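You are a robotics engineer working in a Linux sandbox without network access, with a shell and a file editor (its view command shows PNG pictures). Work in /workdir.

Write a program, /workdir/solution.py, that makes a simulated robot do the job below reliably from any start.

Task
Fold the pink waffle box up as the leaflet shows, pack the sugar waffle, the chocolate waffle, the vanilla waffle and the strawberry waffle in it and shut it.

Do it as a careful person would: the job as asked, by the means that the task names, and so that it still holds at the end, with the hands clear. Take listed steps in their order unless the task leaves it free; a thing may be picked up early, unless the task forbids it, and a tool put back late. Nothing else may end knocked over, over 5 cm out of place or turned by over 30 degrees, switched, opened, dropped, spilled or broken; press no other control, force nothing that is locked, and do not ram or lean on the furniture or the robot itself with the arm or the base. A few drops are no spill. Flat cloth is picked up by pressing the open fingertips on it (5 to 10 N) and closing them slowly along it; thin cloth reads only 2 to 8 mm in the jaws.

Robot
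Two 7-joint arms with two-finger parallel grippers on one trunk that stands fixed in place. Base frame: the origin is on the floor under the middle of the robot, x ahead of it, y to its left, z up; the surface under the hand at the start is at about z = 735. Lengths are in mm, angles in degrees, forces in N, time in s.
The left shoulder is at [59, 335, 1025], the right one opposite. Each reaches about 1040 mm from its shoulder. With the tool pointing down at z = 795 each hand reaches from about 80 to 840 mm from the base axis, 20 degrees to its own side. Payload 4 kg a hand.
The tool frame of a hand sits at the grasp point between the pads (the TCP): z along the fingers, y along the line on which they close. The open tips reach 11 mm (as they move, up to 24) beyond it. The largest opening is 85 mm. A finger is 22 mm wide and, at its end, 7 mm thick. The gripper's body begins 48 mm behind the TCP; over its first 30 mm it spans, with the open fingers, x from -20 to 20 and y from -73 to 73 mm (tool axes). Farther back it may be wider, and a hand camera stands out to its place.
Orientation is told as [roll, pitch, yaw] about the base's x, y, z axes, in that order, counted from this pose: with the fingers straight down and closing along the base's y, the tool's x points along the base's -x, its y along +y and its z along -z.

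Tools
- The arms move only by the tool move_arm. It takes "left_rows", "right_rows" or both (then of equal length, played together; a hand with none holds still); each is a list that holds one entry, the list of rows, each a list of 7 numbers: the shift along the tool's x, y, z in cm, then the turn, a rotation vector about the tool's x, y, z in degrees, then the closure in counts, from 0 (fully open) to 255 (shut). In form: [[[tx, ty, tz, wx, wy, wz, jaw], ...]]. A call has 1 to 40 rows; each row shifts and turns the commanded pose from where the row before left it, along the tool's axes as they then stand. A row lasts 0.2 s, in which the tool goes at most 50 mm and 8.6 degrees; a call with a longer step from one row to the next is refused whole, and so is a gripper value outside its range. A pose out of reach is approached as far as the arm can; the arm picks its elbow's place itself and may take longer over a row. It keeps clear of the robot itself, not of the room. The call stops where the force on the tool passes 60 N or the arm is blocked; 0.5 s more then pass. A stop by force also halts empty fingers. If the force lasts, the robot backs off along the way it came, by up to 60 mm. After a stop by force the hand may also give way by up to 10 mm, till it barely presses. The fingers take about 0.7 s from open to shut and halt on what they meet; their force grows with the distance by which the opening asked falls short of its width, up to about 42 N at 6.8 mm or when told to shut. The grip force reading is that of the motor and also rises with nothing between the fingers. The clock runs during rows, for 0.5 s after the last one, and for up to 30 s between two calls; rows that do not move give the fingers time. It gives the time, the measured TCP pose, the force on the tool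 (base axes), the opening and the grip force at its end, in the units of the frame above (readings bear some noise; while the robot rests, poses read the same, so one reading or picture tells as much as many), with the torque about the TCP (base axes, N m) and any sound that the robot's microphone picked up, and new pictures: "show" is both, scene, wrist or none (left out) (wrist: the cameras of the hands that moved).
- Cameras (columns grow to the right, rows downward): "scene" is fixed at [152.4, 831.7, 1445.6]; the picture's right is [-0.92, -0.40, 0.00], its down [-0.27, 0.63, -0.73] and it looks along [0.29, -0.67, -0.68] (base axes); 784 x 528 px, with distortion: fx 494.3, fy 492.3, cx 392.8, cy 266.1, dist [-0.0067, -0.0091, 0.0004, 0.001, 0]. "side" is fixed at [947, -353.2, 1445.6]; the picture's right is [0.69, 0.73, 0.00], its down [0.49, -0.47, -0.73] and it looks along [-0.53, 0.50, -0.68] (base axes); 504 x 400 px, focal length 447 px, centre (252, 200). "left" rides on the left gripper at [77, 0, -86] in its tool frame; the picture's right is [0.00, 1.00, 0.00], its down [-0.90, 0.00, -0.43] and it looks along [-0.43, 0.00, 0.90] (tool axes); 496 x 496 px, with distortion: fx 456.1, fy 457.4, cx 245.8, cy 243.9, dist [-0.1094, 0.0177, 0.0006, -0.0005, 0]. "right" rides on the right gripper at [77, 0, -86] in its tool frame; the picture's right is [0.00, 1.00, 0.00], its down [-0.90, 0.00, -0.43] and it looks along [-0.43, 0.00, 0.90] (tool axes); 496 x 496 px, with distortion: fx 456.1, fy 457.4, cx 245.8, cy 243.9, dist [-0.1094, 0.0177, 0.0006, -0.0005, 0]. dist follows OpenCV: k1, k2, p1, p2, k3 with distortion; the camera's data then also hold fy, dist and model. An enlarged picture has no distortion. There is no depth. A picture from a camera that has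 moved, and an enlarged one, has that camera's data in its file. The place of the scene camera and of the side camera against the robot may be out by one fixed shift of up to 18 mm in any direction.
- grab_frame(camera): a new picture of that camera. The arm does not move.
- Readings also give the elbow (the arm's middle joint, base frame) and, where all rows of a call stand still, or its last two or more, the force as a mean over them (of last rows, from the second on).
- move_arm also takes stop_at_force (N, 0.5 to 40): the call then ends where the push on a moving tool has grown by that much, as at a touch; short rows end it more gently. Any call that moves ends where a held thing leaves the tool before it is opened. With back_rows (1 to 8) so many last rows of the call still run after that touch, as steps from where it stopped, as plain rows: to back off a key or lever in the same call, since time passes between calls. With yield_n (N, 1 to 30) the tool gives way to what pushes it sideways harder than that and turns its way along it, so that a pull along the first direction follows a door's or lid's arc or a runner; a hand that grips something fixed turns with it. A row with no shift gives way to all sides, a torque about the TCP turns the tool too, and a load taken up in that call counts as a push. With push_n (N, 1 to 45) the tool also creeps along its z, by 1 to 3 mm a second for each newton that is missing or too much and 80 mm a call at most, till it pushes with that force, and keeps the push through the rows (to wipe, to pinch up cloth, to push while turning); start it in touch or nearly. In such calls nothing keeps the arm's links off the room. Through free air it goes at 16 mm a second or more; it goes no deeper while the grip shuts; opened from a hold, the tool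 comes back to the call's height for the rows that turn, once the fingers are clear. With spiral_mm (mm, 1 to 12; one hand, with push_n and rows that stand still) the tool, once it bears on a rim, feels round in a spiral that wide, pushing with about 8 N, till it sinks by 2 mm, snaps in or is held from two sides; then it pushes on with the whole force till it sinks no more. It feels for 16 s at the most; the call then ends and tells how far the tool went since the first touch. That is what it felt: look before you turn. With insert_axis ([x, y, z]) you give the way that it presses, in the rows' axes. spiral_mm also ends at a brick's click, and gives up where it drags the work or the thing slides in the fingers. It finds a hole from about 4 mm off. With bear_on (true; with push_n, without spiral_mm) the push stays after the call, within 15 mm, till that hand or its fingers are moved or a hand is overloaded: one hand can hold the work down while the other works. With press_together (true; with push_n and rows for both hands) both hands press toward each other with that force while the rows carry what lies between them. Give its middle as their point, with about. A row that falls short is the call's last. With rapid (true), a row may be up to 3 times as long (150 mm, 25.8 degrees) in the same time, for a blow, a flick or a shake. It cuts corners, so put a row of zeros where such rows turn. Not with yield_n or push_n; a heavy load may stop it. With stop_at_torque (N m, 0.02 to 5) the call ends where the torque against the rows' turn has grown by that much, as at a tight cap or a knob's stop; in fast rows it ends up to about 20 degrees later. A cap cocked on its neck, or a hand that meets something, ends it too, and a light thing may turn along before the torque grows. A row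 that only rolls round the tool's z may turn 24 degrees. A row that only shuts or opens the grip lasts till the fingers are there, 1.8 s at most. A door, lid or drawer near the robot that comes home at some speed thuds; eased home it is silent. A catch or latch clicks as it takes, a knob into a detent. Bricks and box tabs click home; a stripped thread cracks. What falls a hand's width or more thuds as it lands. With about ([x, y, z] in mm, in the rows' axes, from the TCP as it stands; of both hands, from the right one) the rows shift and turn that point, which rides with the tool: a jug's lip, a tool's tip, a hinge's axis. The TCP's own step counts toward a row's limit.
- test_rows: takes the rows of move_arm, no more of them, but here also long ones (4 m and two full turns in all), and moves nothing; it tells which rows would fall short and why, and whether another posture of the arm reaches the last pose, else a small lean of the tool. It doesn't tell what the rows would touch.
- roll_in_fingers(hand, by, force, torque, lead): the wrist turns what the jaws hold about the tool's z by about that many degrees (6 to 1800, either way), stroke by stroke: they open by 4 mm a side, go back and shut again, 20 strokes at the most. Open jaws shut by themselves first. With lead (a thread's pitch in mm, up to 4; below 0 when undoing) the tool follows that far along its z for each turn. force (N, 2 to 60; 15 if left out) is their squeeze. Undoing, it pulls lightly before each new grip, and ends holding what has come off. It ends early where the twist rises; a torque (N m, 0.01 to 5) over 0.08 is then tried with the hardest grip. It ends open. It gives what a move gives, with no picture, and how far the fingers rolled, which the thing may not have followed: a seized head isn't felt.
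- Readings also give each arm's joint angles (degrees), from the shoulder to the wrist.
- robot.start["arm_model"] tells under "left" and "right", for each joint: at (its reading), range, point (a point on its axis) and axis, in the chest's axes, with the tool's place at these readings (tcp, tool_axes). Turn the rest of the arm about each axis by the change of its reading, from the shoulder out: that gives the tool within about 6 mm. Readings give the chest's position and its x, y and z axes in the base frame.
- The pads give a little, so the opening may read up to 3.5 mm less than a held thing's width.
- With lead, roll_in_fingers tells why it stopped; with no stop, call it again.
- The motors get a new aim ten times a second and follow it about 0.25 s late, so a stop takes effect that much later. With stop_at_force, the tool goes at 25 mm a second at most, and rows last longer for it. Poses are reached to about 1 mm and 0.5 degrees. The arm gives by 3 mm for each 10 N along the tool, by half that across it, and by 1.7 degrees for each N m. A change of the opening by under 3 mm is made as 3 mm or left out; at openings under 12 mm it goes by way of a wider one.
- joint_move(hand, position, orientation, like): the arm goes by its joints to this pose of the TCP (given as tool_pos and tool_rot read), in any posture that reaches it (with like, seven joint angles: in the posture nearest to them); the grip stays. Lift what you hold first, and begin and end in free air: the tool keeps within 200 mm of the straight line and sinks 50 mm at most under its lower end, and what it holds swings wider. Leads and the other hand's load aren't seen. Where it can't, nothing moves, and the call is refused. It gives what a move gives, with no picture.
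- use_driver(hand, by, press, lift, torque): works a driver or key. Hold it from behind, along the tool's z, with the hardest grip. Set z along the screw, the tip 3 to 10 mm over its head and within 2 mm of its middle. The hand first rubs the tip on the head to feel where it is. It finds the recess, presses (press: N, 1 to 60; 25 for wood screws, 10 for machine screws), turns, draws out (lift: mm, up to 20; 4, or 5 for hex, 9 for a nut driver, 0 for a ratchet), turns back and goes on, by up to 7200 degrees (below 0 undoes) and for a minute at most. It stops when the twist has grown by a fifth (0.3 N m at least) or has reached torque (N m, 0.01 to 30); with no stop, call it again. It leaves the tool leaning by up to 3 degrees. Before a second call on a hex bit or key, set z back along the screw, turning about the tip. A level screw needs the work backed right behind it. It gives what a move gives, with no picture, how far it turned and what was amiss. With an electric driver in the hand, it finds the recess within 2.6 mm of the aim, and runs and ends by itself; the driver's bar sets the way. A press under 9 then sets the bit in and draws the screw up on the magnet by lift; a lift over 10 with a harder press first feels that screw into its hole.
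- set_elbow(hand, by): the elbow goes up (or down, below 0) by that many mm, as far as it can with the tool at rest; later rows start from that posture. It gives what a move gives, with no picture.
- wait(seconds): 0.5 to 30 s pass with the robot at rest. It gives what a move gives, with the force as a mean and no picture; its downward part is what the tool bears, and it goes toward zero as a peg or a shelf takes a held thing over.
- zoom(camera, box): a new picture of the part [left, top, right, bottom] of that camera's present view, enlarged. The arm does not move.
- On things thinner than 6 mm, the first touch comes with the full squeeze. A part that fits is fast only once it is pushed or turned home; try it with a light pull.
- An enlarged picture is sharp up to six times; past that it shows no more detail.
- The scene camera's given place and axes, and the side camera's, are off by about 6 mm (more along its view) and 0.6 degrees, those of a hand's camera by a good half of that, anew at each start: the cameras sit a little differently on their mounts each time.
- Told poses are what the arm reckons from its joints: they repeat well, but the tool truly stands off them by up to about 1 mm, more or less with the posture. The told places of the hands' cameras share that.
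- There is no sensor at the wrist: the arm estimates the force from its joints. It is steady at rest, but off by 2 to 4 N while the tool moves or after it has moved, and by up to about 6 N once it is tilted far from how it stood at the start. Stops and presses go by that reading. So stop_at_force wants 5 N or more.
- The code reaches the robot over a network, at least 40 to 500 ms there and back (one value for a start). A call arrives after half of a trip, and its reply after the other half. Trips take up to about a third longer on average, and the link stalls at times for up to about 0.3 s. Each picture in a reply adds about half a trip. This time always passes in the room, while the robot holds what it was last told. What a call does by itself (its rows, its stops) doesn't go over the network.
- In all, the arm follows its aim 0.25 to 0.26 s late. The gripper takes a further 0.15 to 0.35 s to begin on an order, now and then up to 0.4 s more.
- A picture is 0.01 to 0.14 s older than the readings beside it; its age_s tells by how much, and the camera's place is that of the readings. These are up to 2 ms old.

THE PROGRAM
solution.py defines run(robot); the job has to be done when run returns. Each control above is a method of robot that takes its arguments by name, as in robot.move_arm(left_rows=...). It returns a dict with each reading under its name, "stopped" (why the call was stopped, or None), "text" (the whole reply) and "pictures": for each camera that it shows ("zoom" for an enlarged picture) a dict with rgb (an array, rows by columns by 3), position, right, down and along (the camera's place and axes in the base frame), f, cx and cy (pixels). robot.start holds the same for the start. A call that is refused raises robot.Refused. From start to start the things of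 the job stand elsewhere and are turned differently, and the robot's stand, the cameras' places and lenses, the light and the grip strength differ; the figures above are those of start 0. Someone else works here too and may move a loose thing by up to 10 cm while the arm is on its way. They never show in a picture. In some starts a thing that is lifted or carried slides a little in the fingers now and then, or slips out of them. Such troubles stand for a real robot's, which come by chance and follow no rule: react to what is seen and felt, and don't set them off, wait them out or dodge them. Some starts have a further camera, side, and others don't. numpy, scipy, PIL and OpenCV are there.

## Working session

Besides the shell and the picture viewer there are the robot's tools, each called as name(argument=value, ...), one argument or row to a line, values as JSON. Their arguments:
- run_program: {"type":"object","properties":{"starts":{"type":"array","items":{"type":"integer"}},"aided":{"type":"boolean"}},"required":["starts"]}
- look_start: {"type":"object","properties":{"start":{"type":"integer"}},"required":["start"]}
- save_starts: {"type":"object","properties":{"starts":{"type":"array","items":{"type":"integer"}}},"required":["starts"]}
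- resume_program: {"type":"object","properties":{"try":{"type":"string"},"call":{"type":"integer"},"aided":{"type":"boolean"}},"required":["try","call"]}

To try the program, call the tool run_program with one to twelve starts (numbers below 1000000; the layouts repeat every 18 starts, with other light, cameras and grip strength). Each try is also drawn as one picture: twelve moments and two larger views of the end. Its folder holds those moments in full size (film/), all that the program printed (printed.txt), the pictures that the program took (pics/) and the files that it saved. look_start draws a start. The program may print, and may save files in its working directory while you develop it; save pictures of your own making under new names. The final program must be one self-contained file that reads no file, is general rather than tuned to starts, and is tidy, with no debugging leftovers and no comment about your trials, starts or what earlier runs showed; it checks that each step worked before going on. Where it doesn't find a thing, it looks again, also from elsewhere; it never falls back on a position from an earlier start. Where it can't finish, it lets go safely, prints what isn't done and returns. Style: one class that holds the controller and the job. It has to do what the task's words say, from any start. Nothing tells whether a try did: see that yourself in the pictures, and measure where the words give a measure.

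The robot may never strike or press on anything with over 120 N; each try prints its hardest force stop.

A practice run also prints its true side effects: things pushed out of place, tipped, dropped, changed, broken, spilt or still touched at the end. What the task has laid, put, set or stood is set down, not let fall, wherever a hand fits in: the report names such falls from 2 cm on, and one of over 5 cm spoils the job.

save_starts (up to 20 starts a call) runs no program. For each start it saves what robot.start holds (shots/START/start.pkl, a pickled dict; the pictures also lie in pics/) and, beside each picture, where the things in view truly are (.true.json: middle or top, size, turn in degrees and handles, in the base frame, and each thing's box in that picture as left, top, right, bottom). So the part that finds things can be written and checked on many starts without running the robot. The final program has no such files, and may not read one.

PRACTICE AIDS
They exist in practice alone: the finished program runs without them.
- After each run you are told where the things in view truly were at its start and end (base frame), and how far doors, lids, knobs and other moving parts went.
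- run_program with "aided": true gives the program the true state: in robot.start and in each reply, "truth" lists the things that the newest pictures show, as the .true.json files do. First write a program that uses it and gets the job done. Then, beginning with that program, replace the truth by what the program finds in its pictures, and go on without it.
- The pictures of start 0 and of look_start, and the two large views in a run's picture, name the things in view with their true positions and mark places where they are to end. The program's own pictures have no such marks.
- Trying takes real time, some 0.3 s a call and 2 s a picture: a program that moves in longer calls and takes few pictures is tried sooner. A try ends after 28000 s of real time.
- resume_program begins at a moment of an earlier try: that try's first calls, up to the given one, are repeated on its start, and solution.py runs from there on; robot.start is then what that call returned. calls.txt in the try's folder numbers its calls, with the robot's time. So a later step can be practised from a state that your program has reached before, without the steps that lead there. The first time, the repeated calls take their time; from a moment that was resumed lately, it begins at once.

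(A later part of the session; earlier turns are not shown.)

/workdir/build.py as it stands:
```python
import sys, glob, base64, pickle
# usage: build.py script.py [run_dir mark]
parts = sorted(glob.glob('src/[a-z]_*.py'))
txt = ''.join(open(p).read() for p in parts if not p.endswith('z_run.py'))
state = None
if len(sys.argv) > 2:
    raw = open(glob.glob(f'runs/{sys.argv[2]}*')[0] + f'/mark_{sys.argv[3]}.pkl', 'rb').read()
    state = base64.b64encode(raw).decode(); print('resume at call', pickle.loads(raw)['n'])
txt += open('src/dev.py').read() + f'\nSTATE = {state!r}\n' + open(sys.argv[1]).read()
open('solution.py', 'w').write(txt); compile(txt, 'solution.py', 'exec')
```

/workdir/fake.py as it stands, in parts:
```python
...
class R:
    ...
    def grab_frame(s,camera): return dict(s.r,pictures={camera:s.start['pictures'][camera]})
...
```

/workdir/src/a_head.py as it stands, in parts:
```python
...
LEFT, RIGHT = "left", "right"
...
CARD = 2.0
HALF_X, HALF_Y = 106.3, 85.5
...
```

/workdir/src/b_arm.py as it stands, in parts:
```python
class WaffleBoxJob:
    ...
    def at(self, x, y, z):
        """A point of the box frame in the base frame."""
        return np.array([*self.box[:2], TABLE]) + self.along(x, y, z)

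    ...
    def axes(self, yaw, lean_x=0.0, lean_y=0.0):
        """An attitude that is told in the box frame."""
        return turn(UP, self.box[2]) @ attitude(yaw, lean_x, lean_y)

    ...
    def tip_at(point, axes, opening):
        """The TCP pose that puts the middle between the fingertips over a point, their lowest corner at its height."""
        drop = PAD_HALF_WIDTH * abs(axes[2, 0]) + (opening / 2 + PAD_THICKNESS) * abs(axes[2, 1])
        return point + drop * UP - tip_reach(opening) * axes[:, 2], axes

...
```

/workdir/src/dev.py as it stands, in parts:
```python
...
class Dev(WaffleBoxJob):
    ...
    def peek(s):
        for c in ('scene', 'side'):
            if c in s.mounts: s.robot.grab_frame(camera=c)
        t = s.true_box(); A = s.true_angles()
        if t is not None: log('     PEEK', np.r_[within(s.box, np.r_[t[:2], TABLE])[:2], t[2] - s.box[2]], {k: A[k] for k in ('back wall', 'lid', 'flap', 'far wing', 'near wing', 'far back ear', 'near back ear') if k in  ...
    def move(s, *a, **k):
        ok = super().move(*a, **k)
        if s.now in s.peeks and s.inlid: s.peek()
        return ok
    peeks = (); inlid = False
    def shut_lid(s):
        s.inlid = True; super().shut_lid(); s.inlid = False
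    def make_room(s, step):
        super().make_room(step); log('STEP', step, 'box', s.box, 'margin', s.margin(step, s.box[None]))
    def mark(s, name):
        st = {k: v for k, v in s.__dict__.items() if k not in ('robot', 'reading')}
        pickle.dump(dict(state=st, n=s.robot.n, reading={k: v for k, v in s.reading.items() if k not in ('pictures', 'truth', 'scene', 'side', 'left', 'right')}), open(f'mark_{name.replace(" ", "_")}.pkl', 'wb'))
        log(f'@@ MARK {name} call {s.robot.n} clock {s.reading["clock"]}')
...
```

```bash
cd /workdir; for k in 3 10 6 13; do echo "=== $k"; awk '/MARK front ears/{f=1} f{print} /MARK front wall|TROUBLE|DRAG/{if(f)c++} c>=1{exit}' runs/032_start$k/log.txt | cut -c1-210 | head -24; done
```

```text
=== 3
@@ MARK front ears call 126 clock 274.2
STEP front wall box [444.3 284.3  -0.2] margin [19.8]
#127 281s l tip [ 0.2 88.   5.5] lag [-0.3 -0.   1.3] att [ 0 10  0] F [-0.7 -0.6  0. ] w84.8 g0.2 q [-27  49 -33 106  35  46 154] gap273 
#128 283s l tip [ 0.3 88.2  3.8] lag [-0.2 -0.2  3.1] att [ 0 10  0] F [-8.1 -0.9 32.5] w85.7 g2.8 q [-27  49 -32 107  36  45 153] gap272 
#129 284s l tip [ 0.2 88.1  3.7] lag [-5.1 -0.4  3.2] att [0 9 0] F [-0.3  0.2 31.9] w85.7 g3.3 q [-27  49 -32 108  36  44 153] gap271 
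== #133 front wall ok=True box [444.4 284.3  -0.2] err [ 0.4  0.4 -0.2] len 3150 wood [0 0 0 0]  cpu0.7
#134 289s r tip [  -0.2 -207.2    4.8] lag [0.2 1.1 0.3] att [-86   1   0] F [ 0.3 -0.6  1.6] w60.5 g0.0 q [48 52  2 81 -4 47 51] gap296 
#135 291s r tip [   0.4 -206.5    0.9] lag [-0.3  0.4 -5.8] att [-86   1   0] F [-0.6 -0.9  3.2] w60.5 g0.1 q [48 53  2 81 -4 47 51] gap296 touch
#136 293s r tip [   0.9 -199.8    0.4] lag [-0.8  5.8  0.1] att [-86   0   1] F [ -0.1 -11.4   6.6] w60.5 g0.8 q [49 54  3 79 -3 48 49] gap287 
#137 294s r tip [   1.  -199.9    0.4] lag [-0.9  3.3  0.2] att [-86   0   0] F [ 1.5 -8.   5.2] w60.9 g0.6 q [49 53  3 79 -3 48 49] gap288 
#138 301s r tip [  -0.8 -103.3   79.8] lag [ 0.8  0.  -0.7] att [-90   0   0] F [ 0.9 -3.8  2.4] w60.5 g0.2 q [54 56  4 56 -4 68 39] gap193 
#140 306s r tip [  -0.2 -211.4   55.1] lag [ 0.1 -0.   0. ] att [-90   0   0] F [ 0.3 -0.8  2.5] w60.5 g0.1 q [48 47  4 81 -4 52 46] gap301 
#141 309s r tip [   0.4 -210.1   56. ] lag [-0.4  0.2  0.5] att [ 0 -8  0] F [ 1.3 -2.2  0.1] w40.3 g0.0 q [ 41  45 -15  87  24  46 113] gap301 
#142 314s r tip [ -0.6 -68.9  56.3] lag [ 0.5 -2.3 -3.8] att [ 0 -8 -1] F [ 1.3 -2.7  5.8] w40.3 g0.4 q [ 52  58 -15  57  22  62 111] gap164 
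#143 316s r tip [  0.2 -67.5  14.6] lag [-0.3 -0.5 -4. ] att [ 0 -8  0] F [ 0.5 -4.6  6. ] w38.9 g3.9 q [ 52  62 -14  57  22  60 110] gap159 
#144 319s r tip [  0.2 -80.5  12.4] lag [-0.3 -1.7 -1.9] att [ 0 -8 -1] F [ 2.3 -1.5  4. ] w13.7 g21.6 q [ 51  60 -14  62  23  56 110] gap173 
#145 322s r tip [ -0.1 -82.4  80.5] lag [-0.1 -0.6  1. ] att [ 0 -8  0] F [ 1.2 -0.8  0.6] w30.4 g0.1 q [ 51  56 -16  58  22  65 112] gap176 
#146 324s r tip [  0.1 -81.8  60.5] lag [-0.2 -0.8  1. ] att [0 0 0] F [ 1.1 -2.5  3.5] w0.0 g26.4 q [ 47  61 -19  50  18  71 117] gap172 
#147 325s r tip [ -0.  -81.6  60.9] lag [-0.1 -1.   0.6] att [0 0 0] F [ 1.1 -2.5  3.3] w0.0 g26.1 q [ 47  61 -19  50  18  71 117] gap171 
#148 327s r tip [ -0.1 -79.   51.5] lag [ 0.1 -3.4 -6. ] att [ 0  0 -1] F [ 0.6 -1.8 11. ] w0.0 g26.6 q [ 47  62 -19  51  18  69 117] gap170 
#149 328s r tip [ -0.2 -81.7  69. ] lag [ 0.1 -0.9  1.5] att [0 0 0] F [ 0.9 -1.5  0.4] w0.0 g26.5 q [ 47  61 -19  50  18  72 117] gap172 
#150 330s l tip [ 0.4 88.3 33.8] lag [-0.5 -0.3 18.4] att [ 0 10  0] F [-1.1 -0.3 -1.1] w84.8 g0.0 q [-29  46 -35 106  33  50 155] gap172 
#151 334s l tip [ -0.6 226.5 239.4] lag [ 0.6 -1.   1.1] att [90  0 25] F [-0.8 -1.6 -1.2] w84.8 g0.0 q [-56  33 -28  83  -7  81 123] gap355 
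#152 339s r tip [   0.1 -113.3  225.5] lag [-0.1 -0.6  0.9] att [-90   0 -35] F [ 1.5 -0.8  0.6] w84.8 g0.0 q [ 26  35 -22  87 -21  38  62] gap449 
=== 10
@@ MARK front ears call 124 clock 251.6
STEP front wall box [448.7 275.8  -0. ] margin [23.3]
#125 259s l tip [-0.  89.1  7.5] lag [ 0.  -1.1 -0.7] att [ 0 10  0] F [-0.8 -0.3  0.2] w84.8 g0.1 q [-22  47 -26 106  28  44 159] gap271 
#126 260s l tip [ 0.2 88.8  3.7] lag [-0.1 -0.8  3.2] att [0 9 0] F [-8.3 -0.2 33.1] w85.5 g1.7 q [-22  47 -26 107  29  43 158] gap270 
#127 262s l tip [ 0.2 88.8  3.6] lag [-5.2 -0.7  3.3] att [0 9 0] F [ 0.1  0.  33.1] w85.5 g1.3 q [-22  47 -26 107  30  42 158] gap269 
== #131 front wall ok=True box [448.7 275.9  -0.1] err [ 0.1 -0.5  0.2] len 3575 wood [0 1 0 0]  cpu0.5
#132 266s r tip [  -0.1 -206.3    6.5] lag [ 0.1  0.  -1.4] att [-85   1   0] F [0.3 1.5 3.9] w60.5 g0.1 q [ 38  53 -14  81  15  48  38] gap294 
#133 268s r tip [  -0.7 -206.7    1.2] lag [ 0.7  0.4 -6.1] att [-85   1   0] F [1.5 0.3 2.1] w60.5 g0.1 q [ 38  54 -14  81  15  48  38] gap295 touch
#134 270s r tip [   1.9 -199.1    0.8] lag [-1.9  5.1  0.1] att [-86   0   1] F [ 0.5 -6.5  4.6] w60.8 g0.0 q [ 39  54 -14  79  15  49  37] gap286 
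#135 277s r tip [   0.6 -100.7   80.4] lag [-0.6  0.1 -1. ] att [-90   0   0] F [0.5 1.  3.2] w60.5 g0.2 q [ 47  57 -14  56  12  69  31] gap190 
#137 281s r tip [   1.2 -211.4   55.2] lag [-1.2 -0.1 -0.1] att [-90   0   0] F [0.2 2.  0.7] w60.5 g0.0 q [ 37  48 -14  81  13  53  35] gap301 
#138 285s r tip [   1.  -209.2   56.1] lag [-1.1 -0.8  0.4] att [ 0 -8  0] F [0.8 0.3 0.5] w40.4 g0.1 q [ 30  49 -32  87  40  51 102] gap301 
#139 290s r tip [  1.3 -69.1  54.9] lag [-1.3 -2.3 -2.3] att [ 0 -8  0] F [1.2 2.7 4.3] w40.8 g0.5 q [ 45  61 -32  58  38  66 104] gap163 
#140 293s r tip [  1.7 -66.4  12.8] lag [-1.8 -1.6 -2.1] att [ 0 -8  0] F [1.  1.6 0.9] w39.3 g2.9 q [ 45  64 -30  58  39  62 102] gap158 STOP stopped in row 9 (right hand): the held thing left the tool; the co
#141 294s r tip [  1.2 -66.8  11.9] lag [-1.2 -1.2 -1.3] att [ 0 -8  0] F [2.5 4.2 1.1] w38.7 g1.7 q [ 45  64 -30  58  39  62 102] gap159 
#142 297s r tip [  0.3 -78.6  11.4] lag [-0.2 -3.6 -0.8] att [ 0 -8 -1] F [2.6 7.6 0.6] w16.0 g13.6 q [ 44  62 -30  63  39  59 101] gap173 
#143 299s r tip [  0.5 -83.8  81.5] lag [-0.4  0.8  0.1] att [ 0 -8  0] F [-1.   1.6  1.1] w30.4 g0.1 q [ 44  58 -32  60  37  67 104] gap178 
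#144 301s r tip [ -0.1 -82.4  61.2] lag [ 0.1 -0.2  0.3] att [0 0 0] F [-0.5  1.6  1.6] w0.0 g15.9 q [ 41  63 -35  52  32  73 111] gap172 
#145 302s r tip [  0.1 -82.2  61.5] lag [-0.1 -0.3 -0. ] att [0 0 0] F [-0.2  1.5  1.2] w0.0 g15.6 q [ 41  63 -35  52  32  73 111] gap172 
#146 304s r tip [  0.2 -80.7  51.5] lag [-0.1 -1.7 -6. ] att [0 0 0] F [0.1 1.5 8.5] w0.0 g15.2 q [ 41  64 -35  53  33  71 110] gap171 
#147 305s r tip [ -0.1 -82.9  70.4] lag [0.1 0.3 0.1] att [0 0 0] F [-0.7  1.4  0.6] w0.0 g15.7 q [ 41  62 -35  52  32  74 111] gap173 
#148 307s l tip [-0.1 88.5 33.5] lag [-0.1 -0.7 18.7] att [ 0 10  0] F [ 1.9  0.3 -1. ] w84.8 g0.0 q [-24  44 -29 106  27  48 160] gap173 
#149 312s l tip [ -0.1 224.3 240.3] lag [0.1 1.2 0.1] att [90  0 25] F [ 0.6 -0.2  2.4] w84.8 g0.1 q [-50  31 -18  84 -12  81 126] gap354 
#150 317s r tip [  -0.5 -114.9  225.8] lag [0.5 0.9 0.7] att [-90   0 -35] F [-1.6  4.3  4.1] w85.2 g0.1 q [ 16  38 -38  88  -5  36  51] gap450 
=== 6
@@ MARK front ears call 114 clock 250.0
STEP front wall box [482.4 245.3  -0.5] margin [13.3]
#115 258s l tip [-0.4 86.4  6.6] lag [0.4 1.6 0.3] att [ 0 10  0] F [-0.3  0.8 -0.3] w85.3 g0.1 q [-20  51 -31  99  31  50 154] gap269 
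#116 259s l tip [ 0.  86.9  3.8] lag [0.1 1.1 3.1] att [0 9 0] F [-8.7  1.1 33. ] w85.7 g1.3 q [-20  51 -31 100  32  48 153] gap270 
#117 261s l tip [-0.  86.9  3.7] lag [-5.6  1.4  3.2] att [0 8 0] F [-0.1  1.2 31.6] w85.7 g0.6 q [-20  50 -31 101  32  47 153] gap269 
== #121 front wall ok=True box [482.3 245.4  -0.4] err [-0.2 -0.5  0.1] len 3030 wood [0 0 0 0]  cpu0.6
#122 266s r tip [  -0.1 -206.5    5.1] lag [0.1 0.4 0. ] att [-86   1   0] F [ 0.1 -0.2 -0.4] w60.5 g0.2 q [ 31  54 -18  80  19  49  39] gap293 
#123 268s r tip [   0.3 -206.4    0.8] lag [-0.2  0.3 -5.7] att [-86   0   0] F [-1.5 -0.1  1.9] w60.5 g0.4 q [ 31  54 -18  80  19  48  39] gap294 touch
#124 270s r tip [   1.  -199.2    0.9] lag [-1.   5.2 -0.4] att [-86   1   0] F [-1.  -9.1  4.2] w60.8 g0.1 q [ 32  55 -18  78  19  50  38] gap285 
#125 277s r tip [ -0.5 -99.9  80.1] lag [ 0.5 -0.6 -1.1] att [-90   0   0] F [-0.4 -2.1  3.3] w60.5 g0.2 q [ 41  57 -18  57  16  68  33] gap189 
#127 283s r tip [  -0.  -210.7   54.7] lag [ 0.  -0.7  0.4] att [-90   0   0] F [-0.8  0.3 -0.2] w60.5 g0.1 q [ 31  49 -18  80  17  54  37] gap299 
#128 286s r tip [   0.7 -209.1   55.8] lag [-0.8 -1.   0.7] att [ 0 -8  0] F [-1.2  0.1 -0.2] w40.3 g0.1 q [ 24  50 -36  87  43  52 104] gap299 
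#129 291s r tip [  0.4 -69.5  54.6] lag [-0.5 -2.  -2.1] att [ 0 -8  0] F [-0.5 -0.5  4.7] w40.3 g0.4 q [ 39  61 -35  59  41  66 106] gap161 
#130 293s r tip [  0.3 -66.6  12.5] lag [-0.3 -1.3 -1.8] att [ 0 -8  0] F [-0.5  0.3  3.5] w39.2 g3.3 q [ 40  64 -33  60  42  62 104] gap157 
#131 296s r tip [ -0.2 -82.4   8.9] lag [ 0.1 -0.1  1.5] att [ 0 -8  0] F [-1.7 -2.7 -1.5] w7.9 g12.7 q [ 38  63 -33  64  42  60 103] gap172 
#132 299s r tip [  0.1 -82.3  81.4] lag [-0.2 -0.7  0.1] att [ 0 -8  0] F [ 0.1  0.1 -0.8] w29.9 g0.0 q [ 38  58 -35  61  39  68 107] gap175 
#133 300s r tip [  0.4 -81.8  60.7] lag [-0.4 -0.9  0.8] att [0 0 0] F [-1.2 -0.2  0.4] w0.0 g18.3 q [ 36  64 -38  52  35  73 113] gap170 
#134 302s r tip [  0.3 -81.8  61. ] lag [-0.3 -0.9  0.5] att [0 0 0] F [-1.2 -0.2  0.4] w0.0 g18.6 q [ 36  64 -38  52  35  73 113] gap170 
#135 304s r tip [  0.2 -80.2  51.5] lag [-0.2 -2.4 -6. ] att [0 0 0] F [-2.3 -0.7  9.2] w0.0 g14.2 q [ 36  64 -38  53  35  72 113] gap168 
     HEARD click, click
#136 305s r tip [ -0.7 -81.8  68.8] lag [ 0.7 -0.9  1.7] att [0 0 0] F [ 0.4  0.1 -1.6] w0.0 g18.4 q [ 36  63 -38  52  34  74 113] gap170 
#137 307s l tip [-0.3 87.5 32.6] lag [ 0.4  0.5 19.7] att [ 0 10  0] F [-0.2  0.4 -2.7] w85.3 g0.0 q [-21  48 -33  98  30  53 155] gap170 
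#138 311s l tip [ -0.3 225.5 240. ] lag [0.3 0.  0.5] att [90  0 25] F [-0.2 -0.4 -1. ] w85.3 g0.1 q [-48  34 -25  81  -9  80 118] gap353 
#139 316s r tip [   0.5 -113.4  225. ] lag [-0.5 -0.6  1.4] att [-90   0 -35] F [ 0.6  1.1 -0.6] w85.3 g0.1 q [ 10  40 -41  85  -3  40  54] gap450 
=== 13
@@ MARK front ears call 115 clock 226.9
STEP front wall box [480.6 237.3  -0. ] margin [14.]
#116 233s l tip [ 0.  87.8  7.1] lag [-0.1  0.2 -0.3] att [ 0 10  0] F [-0.5  0.6  0.5] w84.8 g0.1 q [-21  52 -34  99  34  51 150] gap271 
#117 235s l tip [ 0.3 87.7  3.5] lag [-0.2  0.3  3.4] att [ 0 10  0] F [-9.7  1.3 34. ] w85.8 g2.5 q [-21  52 -34 100  34  49 149] gap271 
#118 236s l tip [ 0.3 87.7  3.3] lag [-6.5  0.8  3.6] att [0 9 0] F [-0.2 -0.  32.9] w85.8 g2.0 q [-21  52 -34 101  35  48 149] gap269 
== #122 front wall ok=True box [480.6 237.   -0.1] err [-0.4  0.1 -0.1] len 2960 wood [0 1 0 2]  cpu0.6
#123 240s r tip [   0.2 -207.2    6.2] lag [-0.3  1.  -1.1] att [-86   1   0] F [ 0.1 -0.6 -1.1] w60.5 g0.0 q [ 33  53 -13  82  13  48  44] gap294 
#124 242s r tip [   0.  -206.7    1.4] lag [-0.1  0.5 -6.3] att [-86   1   0] F [-0.4 -0.2  0.8] w60.5 g0.1 q [ 33  53 -13  82  13  47  44] gap295 touch
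#125 244s r tip [   1.4 -200.1    1.1] lag [-1.3  6.2  0. ] att [-86   0   1] F [  0.1 -10.    3.1] w60.8 g0.8 q [ 34  54 -12  80  13  48  43] gap287 
#126 245s r tip [   1.7 -200.1    1. ] lag [-1.6  4.5  0.1] att [-86   0   0] F [ 0.7 -8.5  2.9] w60.8 g0.9 q [ 34  54 -12  80  13  48  43] gap286 
#127 252s r tip [   0.  -102.7   80.7] lag [-0.   0.4 -1.1] att [-90   0   0] F [ 0.8 -1.9  1.2] w60.5 g1.1 q [ 42  55 -12  60  11  66  36] gap192 
#129 257s r tip [   0.1 -211.7   54.9] lag [-0.1  0.2  0.2] att [-90   0   0] F [ 0.6 -0.2 -1.8] w60.5 g0.1 q [ 33  48 -13  82  12  52  41] gap300 
#130 260s r tip [   0.7 -210.8   56. ] lag [-0.6  0.8  0.5] att [ 0 -8  0] F [ 0.1 -0.6 -0.4] w40.3 g0.1 q [ 25  48 -31  89  39  49 107] gap301 
#131 264s r tip [  0.4 -69.9  54.7] lag [-0.3 -1.5 -2.2] att [ 0 -8  0] F [ 0.7 -2.1  2.6] w40.3 g0.8 q [ 40  59 -31  62  37  63 107] gap163 
#132 266s r tip [  1.1 -68.   27.1] lag [ -1.2   0.1 -16.5] att [ 0 -8  0] F [ 0.8 -1.1  1.3] w38.1 g1.3 q [ 40  61 -30  63  38  60 106] gap160 STOP stopped in row 7 (right hand): the held thing left the tool; 
#133 268s r tip [  1.2 -68.   14.8] lag [-1.2 -0.  -4.2] att [ 0 -8  0] F [ 1.4 -2.3  4.2] w38.4 g2.7 q [ 40  62 -30  63  38  59 105] gap160 
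#134 271s r tip [  1.3 -83.2  12.4] lag [-1.2  0.7 -1.9] att [ 0 -8  0] F [ 0.5 -1.9  3.6] w8.0 g11.6 q [ 39  61 -29  66  39  58 105] gap175 
#135 275s r tip [  0.2 -82.2  81.1] lag [-0.1 -0.8  0.4] att [ 0 -8  0] F [ 0.8  0.4 -1.1] w30.1 g0.1 q [ 39  56 -31  64  36  65 108] gap176 
#136 277s r tip [  0.8 -82.8  60.5] lag [-0.8  0.1  1. ] att [0 0 0] F [ 0.6 -1.2 -1.6] w0.0 g23.3 q [ 36  62 -34  55  32  71 115] gap172 
#137 278s r tip [  0.6 -82.5  61. ] lag [-0.6 -0.2  0.5] att [0 0 0] F [ 1.5 -1.8 -0.9] w0.0 g23.5 q [ 36  62 -34  55  32  71 115] gap172 
#138 280s r tip [ -0.2 -81.   51.7] lag [ 0.2 -1.6 -6.2] att [0 0 0] F [-2.6 -3.1  9.5] w0.0 g21.3 q [ 36  62 -34  56  32  70 114] gap171 
     HEARD click, click
#139 281s r tip [  0.7 -81.5  69.6] lag [-0.7 -1.1  0.9] att [0 0 0] F [ 0.8 -1.3 -1.1] w0.0 g23.4 q [ 36  61 -34  55  31  72 115] gap172 
#140 283s l tip [ 0.4 88.8 32.6] lag [-0.6 -0.5 19.6] att [ 0 10  0] F [-0.2 -0.8 -1.2] w84.8 g0.1 q [-22  50 -36  98  32  54 151] gap173 
```

```bash
cd /workdir; python3 - <<'E'
import re
s=open('src/dev.py').read()
s=s.replace("{k: A[k] for k in ('back wall', 'lid', 'flap', 'far wing', 'near wing', 'far back ear', 'near back ear') if k in A})","{k: A[k] for k in s.watch if k in A})")
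s=s.replace("    peeks = (); inlid = False\n","    peeks = (); inlid = False; watch = ('back wall', 'lid', 'flap', 'far wing', 'near wing', 'far back ear', 'near back ear')\n")
open('src/dev.py','w').write(s)
E
cat > exp.py <<'E'
def script(j):
    j.watch = ('front wall', 'rim', 'inner wall', 'far front ear', 'near front ear', 'far wall', 'near wall')
    j.aim = {h: j.pose(h) for h in (LEFT, RIGHT)}; j.opening[RIGHT] = 40.0
    hand = RIGHT; axes = j.axes(0, -8)
    def pose(inner, height, opening):
        return (*j.tip_at(j.at(0, inner - opening / 2, height), axes, opening), opening)
    j.peek()
    for z in (42., 30., 20., 9.):
        j.move(hand, [pose(-49.0, z, 38.0)], step=5.0); j.peek()
    for o in (29., 19., 9., 4.):
        j.move(hand, [pose(-HALF_Y - CARD / 2 + o, 9.0, o)] * 2); j.peek()
    j.move(hand, [pose(-80.5, 9.0, 4.0)] * 4); j.peek()
    j.robot.grab_frame(camera='right')
    for z in (12., 15.):
        j.move(hand, [pose(-80.5, z, 4.0)] * 2); j.peek()
    j.move(hand, [pose(-68.0 - 8, 15.0, 18.0)] * 3); j.peek()
    j.move(hand, [pose(-68.0 - 8, 22.0, 18.0)] * 1); j.peek()
    j.move(hand, [pose(-80.5, 22.0, 4.0)] * 4); j.peek()
E
python3 build.py exp.py 032_start3 front_ears; grep -n "^14[0-4]\|^ *14[0-4]" runs/032_start3/calls.txt | cut -c1-150
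```

```text
resume at call 126
140:140 306.1 s move_arm
141:141 309.2 s move_arm
142:142 313.6 s move_arm
143:143 316.2 s move_arm
144:144 319.2 s move_arm
```

resume_program(
  try="032_start3",
  call=142,
  aided=true,
)

```text
start 3: the program ran to its end; ended at 345 s after 45 calls; force stops 0; side effects: waffle box is still touched; waffle box front is still touched; waffle box inner is still touched; waffle box back is still touched; waffle box lid is still touched; picture: runs/033_start3/film.png
truly, at the start (base frame, mm): pink waffle box middle [447.0, 351.0, 736.0], turned 9.0 degrees; sugar waffle middle [344.0, -9.0, 749.0], turned 174.0 degrees; pink waffle box inside top [447.0, 352.0, 737.0], turned 9.0 degrees; chocolate waffle middle [333.0, -84.0, 749.0], turned 169.0 degrees; vanilla waffle middle [457.0, -25.0, 749.0], turned 171.0 degrees; strawberry waffle middle [446.0, -100.0, 749.0], turned 175.0 degrees; pink waffle box right side middle [576.0, 371.0, 736.0], turned to 0.0 degrees (shut 90.0, open 0.0); waffle tray middle [395.0, -54.0, 741.0], turned 82.0 degrees; pink waffle box back wall middle [430.0, 459.0, 736.0], turned to -0.0 degrees (shut 90.0, open 0.0); pink waffle box right back ear middle [559.0, 479.0, 736.0], turned to 0.0 degrees (shut 90.0, open 0.0); pink waffle box front wall middle [464.0, 242.0, 736.0], turned to -0.0 degrees (shut 90.0, open 0.0); pink waffle box right front ear middle [593.0, 260.0, 736.0], turned to -0.0 degrees (shut 90.0, open 0.0); pink waffle box wall top middle [468.0, 215.0, 736.0], turned to -0.0 degrees (shut 90.0, open 0.0); pink waffle box inner wall middle [472.0, 189.0, 736.0], turned to -0.0 degrees (shut 90.0, open 0.0); pink waffle box left side middle [318.0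, 331.0, 736.0], turned to 0.0 degrees (shut 90.0, open 0.0); waffle box leaflet middle [792.0, 295.0, 868.0], turned -91.0 degrees
truly, at the end (base frame, mm): pink waffle box middle [444.0, 284.0, 736.0], turned 0.0 degrees; sugar waffle middle [344.0, -9.0, 749.0], turned 174.0 degrees; pink waffle box inside top [444.0, 285.0, 737.0], turned 0.0 degrees; chocolate waffle middle [333.0, -84.0, 749.0], turned 169.0 degrees; vanilla waffle middle [457.0, -25.0, 749.0], turned 171.0 degrees; strawberry waffle middle [446.0, -100.0, 749.0], turned 175.0 degrees; pink waffle box wall top middle [444.0, 201.0, 785.0], turned to 77.6 degrees (shut 90.0, open 0.0); pink waffle box inner wall middle [444.0, 204.0, 762.0], turned to 102.8 degrees (shut 90.0, open 0.0); pink waffle box front wall middle [444.0, 198.0, 761.0], turned to 89.9 degrees (shut 90.0, open 0.0); pink waffle box back wall middle [444.0, 394.0, 736.0], turned to -0.0 degrees (shut 90.0, open 0.0); pink waffle box right back ear middle [524.0, 368.0, 761.0], turned to 85.8 degrees (shut 90.0, open 0.0); pink waffle box right front ear middle [521.0, 201.0, 761.0], turned to 89.6 degrees (shut 90.0, open 0.0); pink waffle box left back ear middle [364.0, 369.0, 761.0], turned to 84.2 degrees (shut 90.0, open 0.0); pink waffle box lid middle [444.0, 499.0, 736.0], turned to 0.1 degrees (shut 90.0, open 0.0); pink waffle box left side middle [337.0, 284.0, 761.0], turned to 88.8 degrees (shut 90.0, open 0.0); pink waffle box right side middle [551.0, 284.0, 761.0], turned to 88.8 degrees (shut 90.0, open 0.0)
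truly, parts that move: pink waffle box right side turns from 90 (shut) to 0 (open) degrees: 0 at the start, 0 to 138.4 on the way, 88.8 at the end; pink waffle box back wall turns from 90 (shut) to 0 (open) degrees: -0 at the start, -0.2 to 0.8 on the way, -0 at the end; pink waffle box right back ear turns from 90 (shut) to 0 (open) degrees: 0 at the start, -5.4 to 146.8 on the way, 85.8 at the end; pink waffle box front wall turns from 90 (shut) to 0 (open) degrees: -0 at the start, -0 to 91 on the way, 89.9 at the end; pink waffle box right front ear turns from 90 (shut) to 0 (open) degrees: -0 at the start, -5.4 to 146.6 on the way, 89.6 at the end; pink waffle box wall top turns from 90 (shut) to 0 (open) degrees: -0 at the start, -0 to 100 on the way, 77.6 at the end; pink waffle box inner wall turns from 90 (shut) to 0 (open) degrees: -0 at the start, -0 to 108.2 on the way, 102.8 at the end; pink waffle box left side turns from 90 (shut) to 0 (open) degrees: 0 at the start, 0 to 138.1 on the way, 88.8 at the end
```

```bash
cd /workdir; cut -c1-230 runs/033_start3/log.txt
```

```text
     PEEK [-0.2 -0.6  0.2] {'front wall': 91.0, 'rim': 66.5, 'inner wall': 20.0, 'far front ear': 99.9, 'near front ear': 99.8, 'near wall': 85.7}
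#129 316s r tip [ -0.2 -68.6  42.3] lag [0.2 0.5 1.2] att [ 0 -8  0] F [ 0.6 -1.7  4.3] w37.6 g0.1 q [ 52  60 -14  56  22  62 111] gap161 
     PEEK [-0.3 -0.5  0.2] {'front wall': 90.6, 'rim': 88.5, 'inner wall': 20.0, 'far front ear': 95.0, 'near front ear': 95.1, 'far wall': 89.9, 'near wall': 89.9}
#132 318s r tip [  0.1 -68.2  31.4] lag [-0.1  0.1  0.1] att [ 0 -8  0] F [ 1.2 -1.6  7. ] w38.0 g1.2 q [ 52  61 -14  57  22  61 111] gap160 
     PEEK [-0.3 -0.5  0.2] {'front wall': 90.6, 'rim': 100.0, 'inner wall': 24.0, 'far front ear': 92.3, 'far wall': 90.5, 'near wall': 90.5}
#135 320s r tip [ -0.3 -68.6  21.1] lag [0.3 0.5 0.4] att [ 0 -8  0] F [ 2.3 -0.3  4.9] w38.0 g1.3 q [ 53  62 -14  57  22  60 110] gap160 
     PEEK [-0.3 -0.5  0.2] {'front wall': 90.6, 'rim': 99.7, 'inner wall': 36.0, 'far front ear': 91.1, 'far wall': 90.5, 'near wall': 90.5}
#138 322s r tip [ -1.  -68.9   7.1] lag [1.  0.7 3.4] att [ 0 -8  0] F [ 2.4 -0.4  2.7] w38.0 g1.3 q [ 53  63 -14  57  23  59 110] gap160 
     PEEK [-0.3 -0.5  0.2] {'front wall': 90.5, 'rim': 99.9, 'inner wall': 40.9, 'far front ear': 90.0, 'far wall': 90.5, 'near wall': 90.5}
#141 324s r tip [ -1.3 -75.3   4.7] lag [1.3 3.  5.5] att [ 0 -8  1] F [-1.6 -3.5  0.5] w23.9 g15.4 q [ 52  62 -14  59  23  58 110] gap166 
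     PEEK [-0.3 -0.5  0.2] {'front wall': 88.7, 'rim': 94.9, 'inner wall': 59.7, 'far front ear': 89.7, 'far wall': 89.6, 'near wall': 89.6}
#144 326s r tip [ -0.4 -77.3   5.9] lag [0.4 0.3 4.7] att [ 0 -8  0] F [0.6 3.7 0.8] w20.4 g10.9 q [ 52  61 -14  60  23  57 110] gap169 
     PEEK [-0.3 -0.5  0.2] {'front wall': 89.2, 'rim': 73.7, 'inner wall': 99.5, 'far front ear': 89.6, 'far wall': 88.4, 'near wall': 88.4}
#147 328s r tip [  0.2 -82.6   6.9] lag [-0.2  0.5  3.7] att [ 0 -8  0] F [3.3 2.2 2.1] w9.2 g7.1 q [ 52  61 -14  61  23  57 110] gap173 
     PEEK [-0.3 -0.5  0.2] {'front wall': 89.7, 'rim': 71.1, 'inner wall': 107.2, 'far front ear': 89.9, 'far wall': 88.4, 'near wall': 88.4}
#150 330s r tip [  0.4 -83.5   6.9] lag [-0.3 -1.1  3.6] att [ 0 -8  0] F [4.6 5.5 1.4] w7.6 g19.2 q [ 52  61 -14  62  23  56 109] gap175 
     PEEK [-0.3 -0.5  0.2] {'front wall': 89.8, 'rim': 72.1, 'inner wall': 108.1, 'far front ear': 89.6, 'far wall': 88.6, 'near wall': 88.6}
#153 333s r tip [  0.4 -83.4   6.9] lag [-0.3  0.8  3.6] att [ 0 -8  0] F [3.8 3.  1.4] w7.6 g19.1 q [ 52  61 -14  62  23  56 109] gap174 
     PEEK [-0.3 -0.5  0.2] {'front wall': 90.0, 'rim': 72.2, 'inner wall': 108.0, 'far front ear': 89.6, 'far wall': 88.6, 'near wall': 88.6}
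#157 335s r tip [  0.3 -83.4   7.2] lag [-0.2  0.8  6.3] att [ 0 -8  0] F [ 4.7  4.5 -2.5] w7.6 g19.2 q [ 52  61 -14  62  23  56 109] gap175 
     PEEK [-0.3 -0.5  0.2] {'front wall': 89.9, 'rim': 72.3, 'inner wall': 108.0, 'far front ear': 89.6, 'far wall': 88.6, 'near wall': 88.6}
#160 337s r tip [  0.1 -83.2   9. ] lag [0.  0.4 7.5] att [ 0 -8  1] F [ 3.4  4.1 -5.4] w7.6 g18.8 q [ 52  61 -14  61  23  57 109] gap173 
     PEEK [-0.3 -0.5  0.2] {'front wall': 89.8, 'rim': 72.0, 'inner wall': 108.2, 'far front ear': 89.6, 'far wall': 88.6, 'near wall': 88.6}
#163 339s r tip [  0.4 -87.7  13. ] lag [-0.4  2.4  3.5] att [ 0 -8  1] F [ 1.9 -0.2  0.7] w18.1 g0.4 q [ 51  60 -14  62  23  57 110] gap178 
     PEEK [-0.3 -0.5  0.2] {'front wall': 89.6, 'rim': 76.1, 'inner wall': 102.9, 'far front ear': 89.6, 'far wall': 88.6, 'near wall': 88.6}
#166 342s r tip [  0.7 -87.6  20.1] lag [-0.7  2.3  3.4] att [ 0 -8  1] F [ 1.6 -1.3  0.2] w18.1 g0.0 q [ 51  60 -14  62  23  58 110] gap177 
     PEEK [-0.3 -0.5  0.2] {'front wall': 89.5, 'rim': 77.2, 'inner wall': 101.7, 'far front ear': 89.6, 'far wall': 88.7, 'near wall': 88.7}
#169 344s r tip [  1.2 -83.5  19.9] lag [-1.2  0.8  3.6] att [ 0 -8  0] F [ 2.4 -0.2  0.7] w8.0 g28.3 q [ 51  60 -14  61  23  58 110] gap174 
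     PEEK [-0.3 -0.5  0.2] {'front wall': 89.9, 'rim': 77.6, 'inner wall': 102.8, 'far front ear': 89.6, 'far wall': 88.8, 'near wall': 88.8}
```

```bash
cd /workdir; for k in 5 9 6; do echo "=== $k"; awk '/MARK front wall/{f=1} f{print}' runs/032_start$k/log.txt | cut -c1-260 | head -14; done; grep -h -B0 -A3 "was blocked" runs/032_start5/texts.txt | head -8 | cut -c1-600
```

```text
=== 5
@@ MARK front wall call 145 clock 308.2
STEP far wing box [466.6 197.3   3.1] margin [36.]
#146 315s l tip [174.9 230.   74.6] lag [ 0.1 -1.   1. ] att [0 0 0] F [-2.7  0.8  1.1] w55.2 g0.1 q [-30  55 -41  73  37  65 163] gap444 
#147 319s r tip [-62.8 219.7  10.8] lag [ 0.8 -0.8  0.6] att [-90   0 -36] F [ 0.3 -0.  -1.9] w85.2 g0.1 q [ 48  71 -26  54   3  28  40] gap264 
#148 320s r tip [-60.9 222.2   8.7] lag [-1.1 -3.1  2.8] att [-90   0 -37] F [-5.7 -9.  20.8] w85.7 g1.7 q [ 48  72 -27  54   3  27  40] gap262 
#149 322s r tip [-60.5 222.6   9.7] lag [-5.6 -9.6  2. ] att [-90   0 -38] F [ 0.4 -2.9 -0.4] w85.2 g0.2 q [ 47  72 -27  56   3  25  41] gap264 STOP stopped in row 3 (right hand): the arm was blocked (hand on something outside); the comman
== #153 far wing ok=True box [467.3 200.2   2.7] err [-0.8  0.8 -0.2] len 3340 wood [2 0 0 1] fwa=82/88.9 nwa=83/88.9 iwa=90/95.3 cpu0.6
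PRINT Trying again: the right hand does not hold the box down.
#154 326s l tip [172.2 227.9  78.1] lag [ 0.   0.1 -0.2] att [1 0 0] F [-1.2  1.4  0. ] w67.2 g0.1 q [-30  55 -41  73  37  65 163] gap264 
#155 327s l tip [172.  227.8  93.9] lag [ 0.2  0.2 -0.4] att [1 0 0] F [ 0.1  0.5 -1.3] w67.2 g0.0 q [-31  54 -42  72  36  66 164] gap268 
#156 329s r tip [-59.4 225.6  53.2] lag [0.9 0.2 1.8] att [-90   0 -38] F [-0.1 -0.5 -3.4] w85.2 g0.0 q [ 48  69 -27  54   3  29  39] gap252 
#157 330s r tip [-59.2 225.8  53.7] lag [-0.2 -0.2 -0.4] att [-90   0 -38] F [-0.  -0.7 -3.2] w85.2 g0.1 q [ 48  69 -27  54   3  29  39] gap251 
#158 331s r tip [-59.2 224.9 102.3] lag [-0.2  0.7 -0.6] att [-90   0 -38] F [-0.9 -0.5 -1.8] w85.2 g0.2 q [ 48  65 -27  53   2  34  38] gap243 
#159 334s r tip [   0.2 -114.1  227.2] lag [-0.2  0.1 -0.7] att [-90   0 -35] F [ 1.  -1.7 -0.8] w85.2 g0.1 q [  1  39 -46  90  -4  41  60] gap440 
=== 9
@@ MARK front wall call 165 clock 360.3
STEP far wing box [469.1 220.7   0.2] margin [7.1]
#166 370s l tip [175.6 228.8  75.2] lag [-0.7  0.2  0.3] att [0 0 0] F [-0.5  0.6  0.9] w54.8 g0.1 q [-27  55 -34  68  30  65 173] gap443 
#167 374s r tip [-62.4 217.4  11.4] lag [0.4 1.6 0. ] att [-90   0 -36] F [ 3.   0.8 -0.1] w85.3 g0.5 q [ 52  74 -23  46   3  32  36] gap266 
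#168 376s r tip [-60.6 220.7  10.6] lag [-1.4 -1.6  0.9] att [-90   0 -37] F [-1.3 -7.2 23.5] w85.5 g1.0 q [ 51  75 -24  45   3  31  37] gap263 
#169 378s r tip [-61.8 220.4  11.6] lag [-3.1 -6.8  0. ] att [-90   0 -37] F [ 0.3 -0.2  1. ] w85.3 g0.9 q [ 51  74 -25  47   3  29  37] gap266 STOP stopped in row 3 (right hand): the arm was blocked (hand on something outside); the comman
== #173 far wing ok=True box [469.5 223.2   0.1] err [-1.1 -0.2 -0.2] len 2295 wood [1 0 0 0] fwa=82/89.0 cpu0.6
PRINT Trying again: the right hand does not hold the box down.
#174 382s l tip [174.5 226.7  78.7] lag [ 0.   0.1 -0.2] att [0 0 0] F [0.2 0.9 1. ] w66.7 g0.1 q [-27  55 -34  68  30  65 173] gap265 
#175 383s l tip [174.6 227.   93.3] lag [-0.1 -0.2  0.1] att [0 0 0] F [-0.1  0.  -0.7] w66.7 g0.0 q [-27  54 -34  67  29  67 173] gap270 
#176 386s r tip [-57.4 224.9  57.3] lag [-2.1 -1.3 -0.4] att [-90   0 -38] F [ 1.1  1.2 -2.3] w84.7 g0.1 q [ 51  71 -24  44   2  34  35] gap251 
#177 387s r tip [-57.6 224.7  56.5] lag [0.2 0.2 0.8] att [-90   0 -38] F [ 0.8  1.1 -2.7] w84.7 g0.0 q [ 51  71 -24  44   2  34  35] gap251 
#178 388s r tip [-58.  223.6  99.1] lag [0.6 1.2 2.5] att [-90   0 -37] F [ 1.4  2.  -3.7] w84.7 g0.1 q [ 52  68 -24  44   2  38  34] gap245 
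#179 392s r tip [  -0.3 -114.4  226.1] lag [0.2 0.5 0.2] att [-90   0 -35] F [ 1.7  0.5 -1.7] w84.7 g0.1 q [  6  38 -43  90  -4  38  56] gap442 
=== 6
@@ MARK front wall call 143 clock 316.2
#144 324s r tip [ -35.6 -309.3  180.9] lag [-0.6 -1.   0.5] att [-90   1 -35] F [ 0.6  0.6 -0.1] w85.3 g0.0 q [-24  36 -54 110  -7  34  75] gap603 
DRAG far wall [482.4 246.   -0.4] -> [464. 130.  -6.]
#145 327s l tip [111.1  -0.4  16.3] lag [-0.9  0.3  0.3] att [90  0  0] F [-1.5 -1.5 -0.7] w45.4 g0.0 q [  3  50 -10  86  11  46  73] gap400 
#146 330s l tip [106.6  -0.4  13.6] lag [-0.4  0.4  0.3] att [90  0  0] F [ 0.3 -0.3 -0.9] w2.5 g18.5 q [  3  49 -10  86  11  46  73] gap399 
#147 333s l tip [106.2  -0.3  16.5] lag [ 0.1  0.3 -0.1] att [90  0  0] F [ 0.1  0.1 -1.5] w44.6 g0.0 q [ 16  51 -11  83  12  48  65] gap275 
#148 336s l tip [ -0.  226.  240.2] lag [ 0.1 -0.5  0.3] att [90  0 25] F [-3.8 -0.4  0.5] w85.0 g0.1 q [-36  28 -23  89 -13  74 115] gap535 
#149 338s r tip [   0.8 -113.   226.3] lag [-0.8 -1.   0.1] att [-90   0 -35] F [-1.   0.4 -2.5] w85.3 g0.1 q [-10  31 -49 104  -9  34  60] gap449 
== #153 far wing ok=True box [464.6 129.9  -5.9] err [ 0.4 -0.1  0.1] len 4000 wood [1 4 3 1] fwa=82/89.8 rim=91/84.1 cpu0.5
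STEP far wing box [464.6 129.9  -5.9] margin [23.]
#154 345s l tip [174.9 228.9  75.2] lag [0.1 0.  0.3] att [0 0 0] F [-1.9  0.2 -1.1] w54.7 g0.0 q [-15  55 -30  67  27  65 170] gap442 
#155 349s r tip [-62.8 219.   10.5] lag [ 0.8 -0.   0.9] att [-90   0 -36] F [-0.9 -0.4 -1.9] w85.3 g0.1 q [ 45  65 -22  69   0  17  35] gap264 
#156 351s r tip [-61.4 222.1   8.8] lag [-0.6 -3.   2.7] att [-90   0 -37] F [-3.9 -9.  22.2] w85.7 g1.1 q [ 44  66 -23  69   0  16  36] gap263 
#157 352s r tip [-61.5 222.6   8.8] lag [-2.6 -9.4  2.8] att [-90   0 -38] F [-3.2 -4.  31.9] w85.7 g0.7 q [ 44  66 -24  70   1  14  36] gap265 
stopped in row 3 (right hand): the arm was blocked (hand on something outside); the commanded pose is now the measured one
### 150 grab_frame
taken
### 151 grab_frame
--
stopped in row 3 (right hand): the arm was blocked (hand on something outside); the commanded pose is now the measured one
### 173 grab_frame
taken
```

```bash
cd /workdir; for k in 3 10; do echo "=== $k"; awk '/MARK front ears/{f=1} f{print}' runs/032_start$k/log.txt | grep -v "^#\|^ *>" | cut -c1-200 | head -12; done; grep -n "" runs/032_start3/calls.txt | sed -n '150,160p'; grep "DRAG\|STEP" runs/032_start3/log.txt runs/032_start10/log.txt | cut -c1-150
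```

```text
=== 3
@@ MARK front ears call 126 clock 274.2
STEP front wall box [444.3 284.3  -0.2] margin [19.8]
== #133 front wall ok=True box [444.4 284.3  -0.2] err [ 0.4  0.4 -0.2] len 3150 wood [0 0 0 0]  cpu0.7
== #156 front wall ok=True box [444.4 284.5  -0.2] err [ 0.4  0.7 -0.2] len 4705 wood [0 0 0 0] fwa=50/49.2 rim=48/52.0 iwa=57/55.1 cpu1.2
STEP front wall box [444.4 284.5  -0.2] margin [20.]
== #163 front wall ok=True box [444.2 284.5  -0.2] err [ 0.2  0.7 -0.2] len 3700 wood [0 0 0 0]  cpu0.5
== #188 front wall ok=True box [444.2 284.3  -0.2] err [ 0.2  0.4 -0.2] len 4860 wood [0 0 0 0] fwa=43/42.3 rim=53/51.9 iwa=48/55.1 cpu1.2
STEP front wall box [444.2 284.3  -0.2] margin [19.8]
== #195 front wall ok=True box [444.  284.4  -0.2] err [ 0.   0.5 -0.2] len 3635 wood [0 0 0 0] iwa=48/55.1 cpu0.6
== #217 front wall ok=True box [443.8 284.3  -0.2] err [ 0.2  0.5 -0.1] len 4780 wood [0 0 0 0] ffe=84/102.2 nfe=88/102.2 fwa=33/32.4 rim=96/83.8 iwa=86/92.3 cpu1.2
PRINT TROUBLE the front wall would not fold
=== 10
@@ MARK front ears call 124 clock 251.6
STEP front wall box [448.7 275.8  -0. ] margin [23.3]
== #131 front wall ok=True box [448.7 275.9  -0.1] err [ 0.1 -0.5  0.2] len 3575 wood [0 1 0 0]  cpu0.5
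== #154 front wall ok=True box [448.7 276.2   0. ] err [ 0.1 -0.2  0.3] len 5220 wood [0 0 0 0] fwa=48/47.6 rim=47/54.7 iwa=56/47.9 cpu1.2
STEP front wall box [448.7 276.2   0. ] margin [23.]
== #161 front wall ok=True box [448.8 276.2  -0. ] err [ 0.2 -0.2  0.3] len 4120 wood [0 0 0 0] iwa=56/47.9 cpu0.6
== #185 front wall ok=True box [448.7 276.3   0. ] err [ 0.3 -0.1  0.3] len 5215 wood [0 0 0 0] fwa=48/46.9 rim=46/54.7 iwa=57/47.9 cpu1.2
STEP front wall box [448.7 276.3   0. ] margin [22.9]
== #192 front wall ok=True box [448.7 276.4  -0. ] err [ 0.3 -0.   0.3] len 4150 wood [0 0 0 0] iwa=57/47.9 cpu0.5
== #216 front wall ok=True box [448.  276.4   0. ] err [ 0.  -0.   0.2] len 5195 wood [0 0 0 0] fwa=49/48.5 rim=46/54.7 iwa=57/47.9 cpu1.2
PRINT TROUBLE the front wall would not fold
150:150 330.3 s move_arm
151:151 334.5 s move_arm
152:152 339.3 s move_arm
153:153 339.5 s grab_frame
154:154 339.9 s grab_frame
155:155 340.3 s grab_frame
156:156 340.7 s grab_frame
157:157 346.5 s move_arm
158:158 348.1 s move_arm
159:159 349.5 s move_arm
160:160 349.8 s grab_frame
runs/032_start3/log.txt:STEP far wall box [448.  350.9   8.7] margin [41.9]
runs/032_start3/log.txt:DRAG far wall [448.3 352.2   8.8] -> [488. 252.   0.]
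runs/032_start3/log.txt:STEP near wall box [487.6 252.   -0.3] margin [11.7]
runs/032_start3/log.txt:STEP back ears box [489.7 252.9  -0.6] margin [33.7]
runs/032_start3/log.txt:DRAG far wall [490.6 253.7  -0.6] -> [444. 284.   0.]
runs/032_start3/log.txt:STEP front ears box [444.2 284.3  -0.2] margin [23.5]
runs/032_start3/log.txt:STEP front wall box [444.3 284.3  -0.2] margin [19.8]
runs/032_start3/log.txt:STEP front wall box [444.4 284.5  -0.2] margin [20.]
runs/032_start3/log.txt:STEP front wall box [444.2 284.3  -0.2] margin [19.8]
runs/032_start10/log.txt:STEP far wall box [433.8 232.3  28.6] margin [23.4]
runs/032_start10/log.txt:DRAG far wall [433.9 232.1  28.7] -> [480. 252.   0.]
runs/032_start10/log.txt:STEP near wall box [480.7 252.    0.2] margin [9.8]
runs/032_start10/log.txt:STEP back ears box [483.6 252.1  -0. ] margin [36.3]
runs/032_start10/log.txt:DRAG far wall [484.2 252.2  -0.2] -> [448. 276.   0.]
runs/032_start10/log.txt:STEP front ears box [449. 276.  -0.] margin [21.7]
runs/032_start10/log.txt:STEP front wall box [448.7 275.8  -0. ] margin [23.3]
runs/032_start10/log.txt:STEP front wall box [448.7 276.2   0. ] margin [23.]
runs/032_start10/log.txt:STEP front wall box [448.7 276.3   0. ] margin [22.9]
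```

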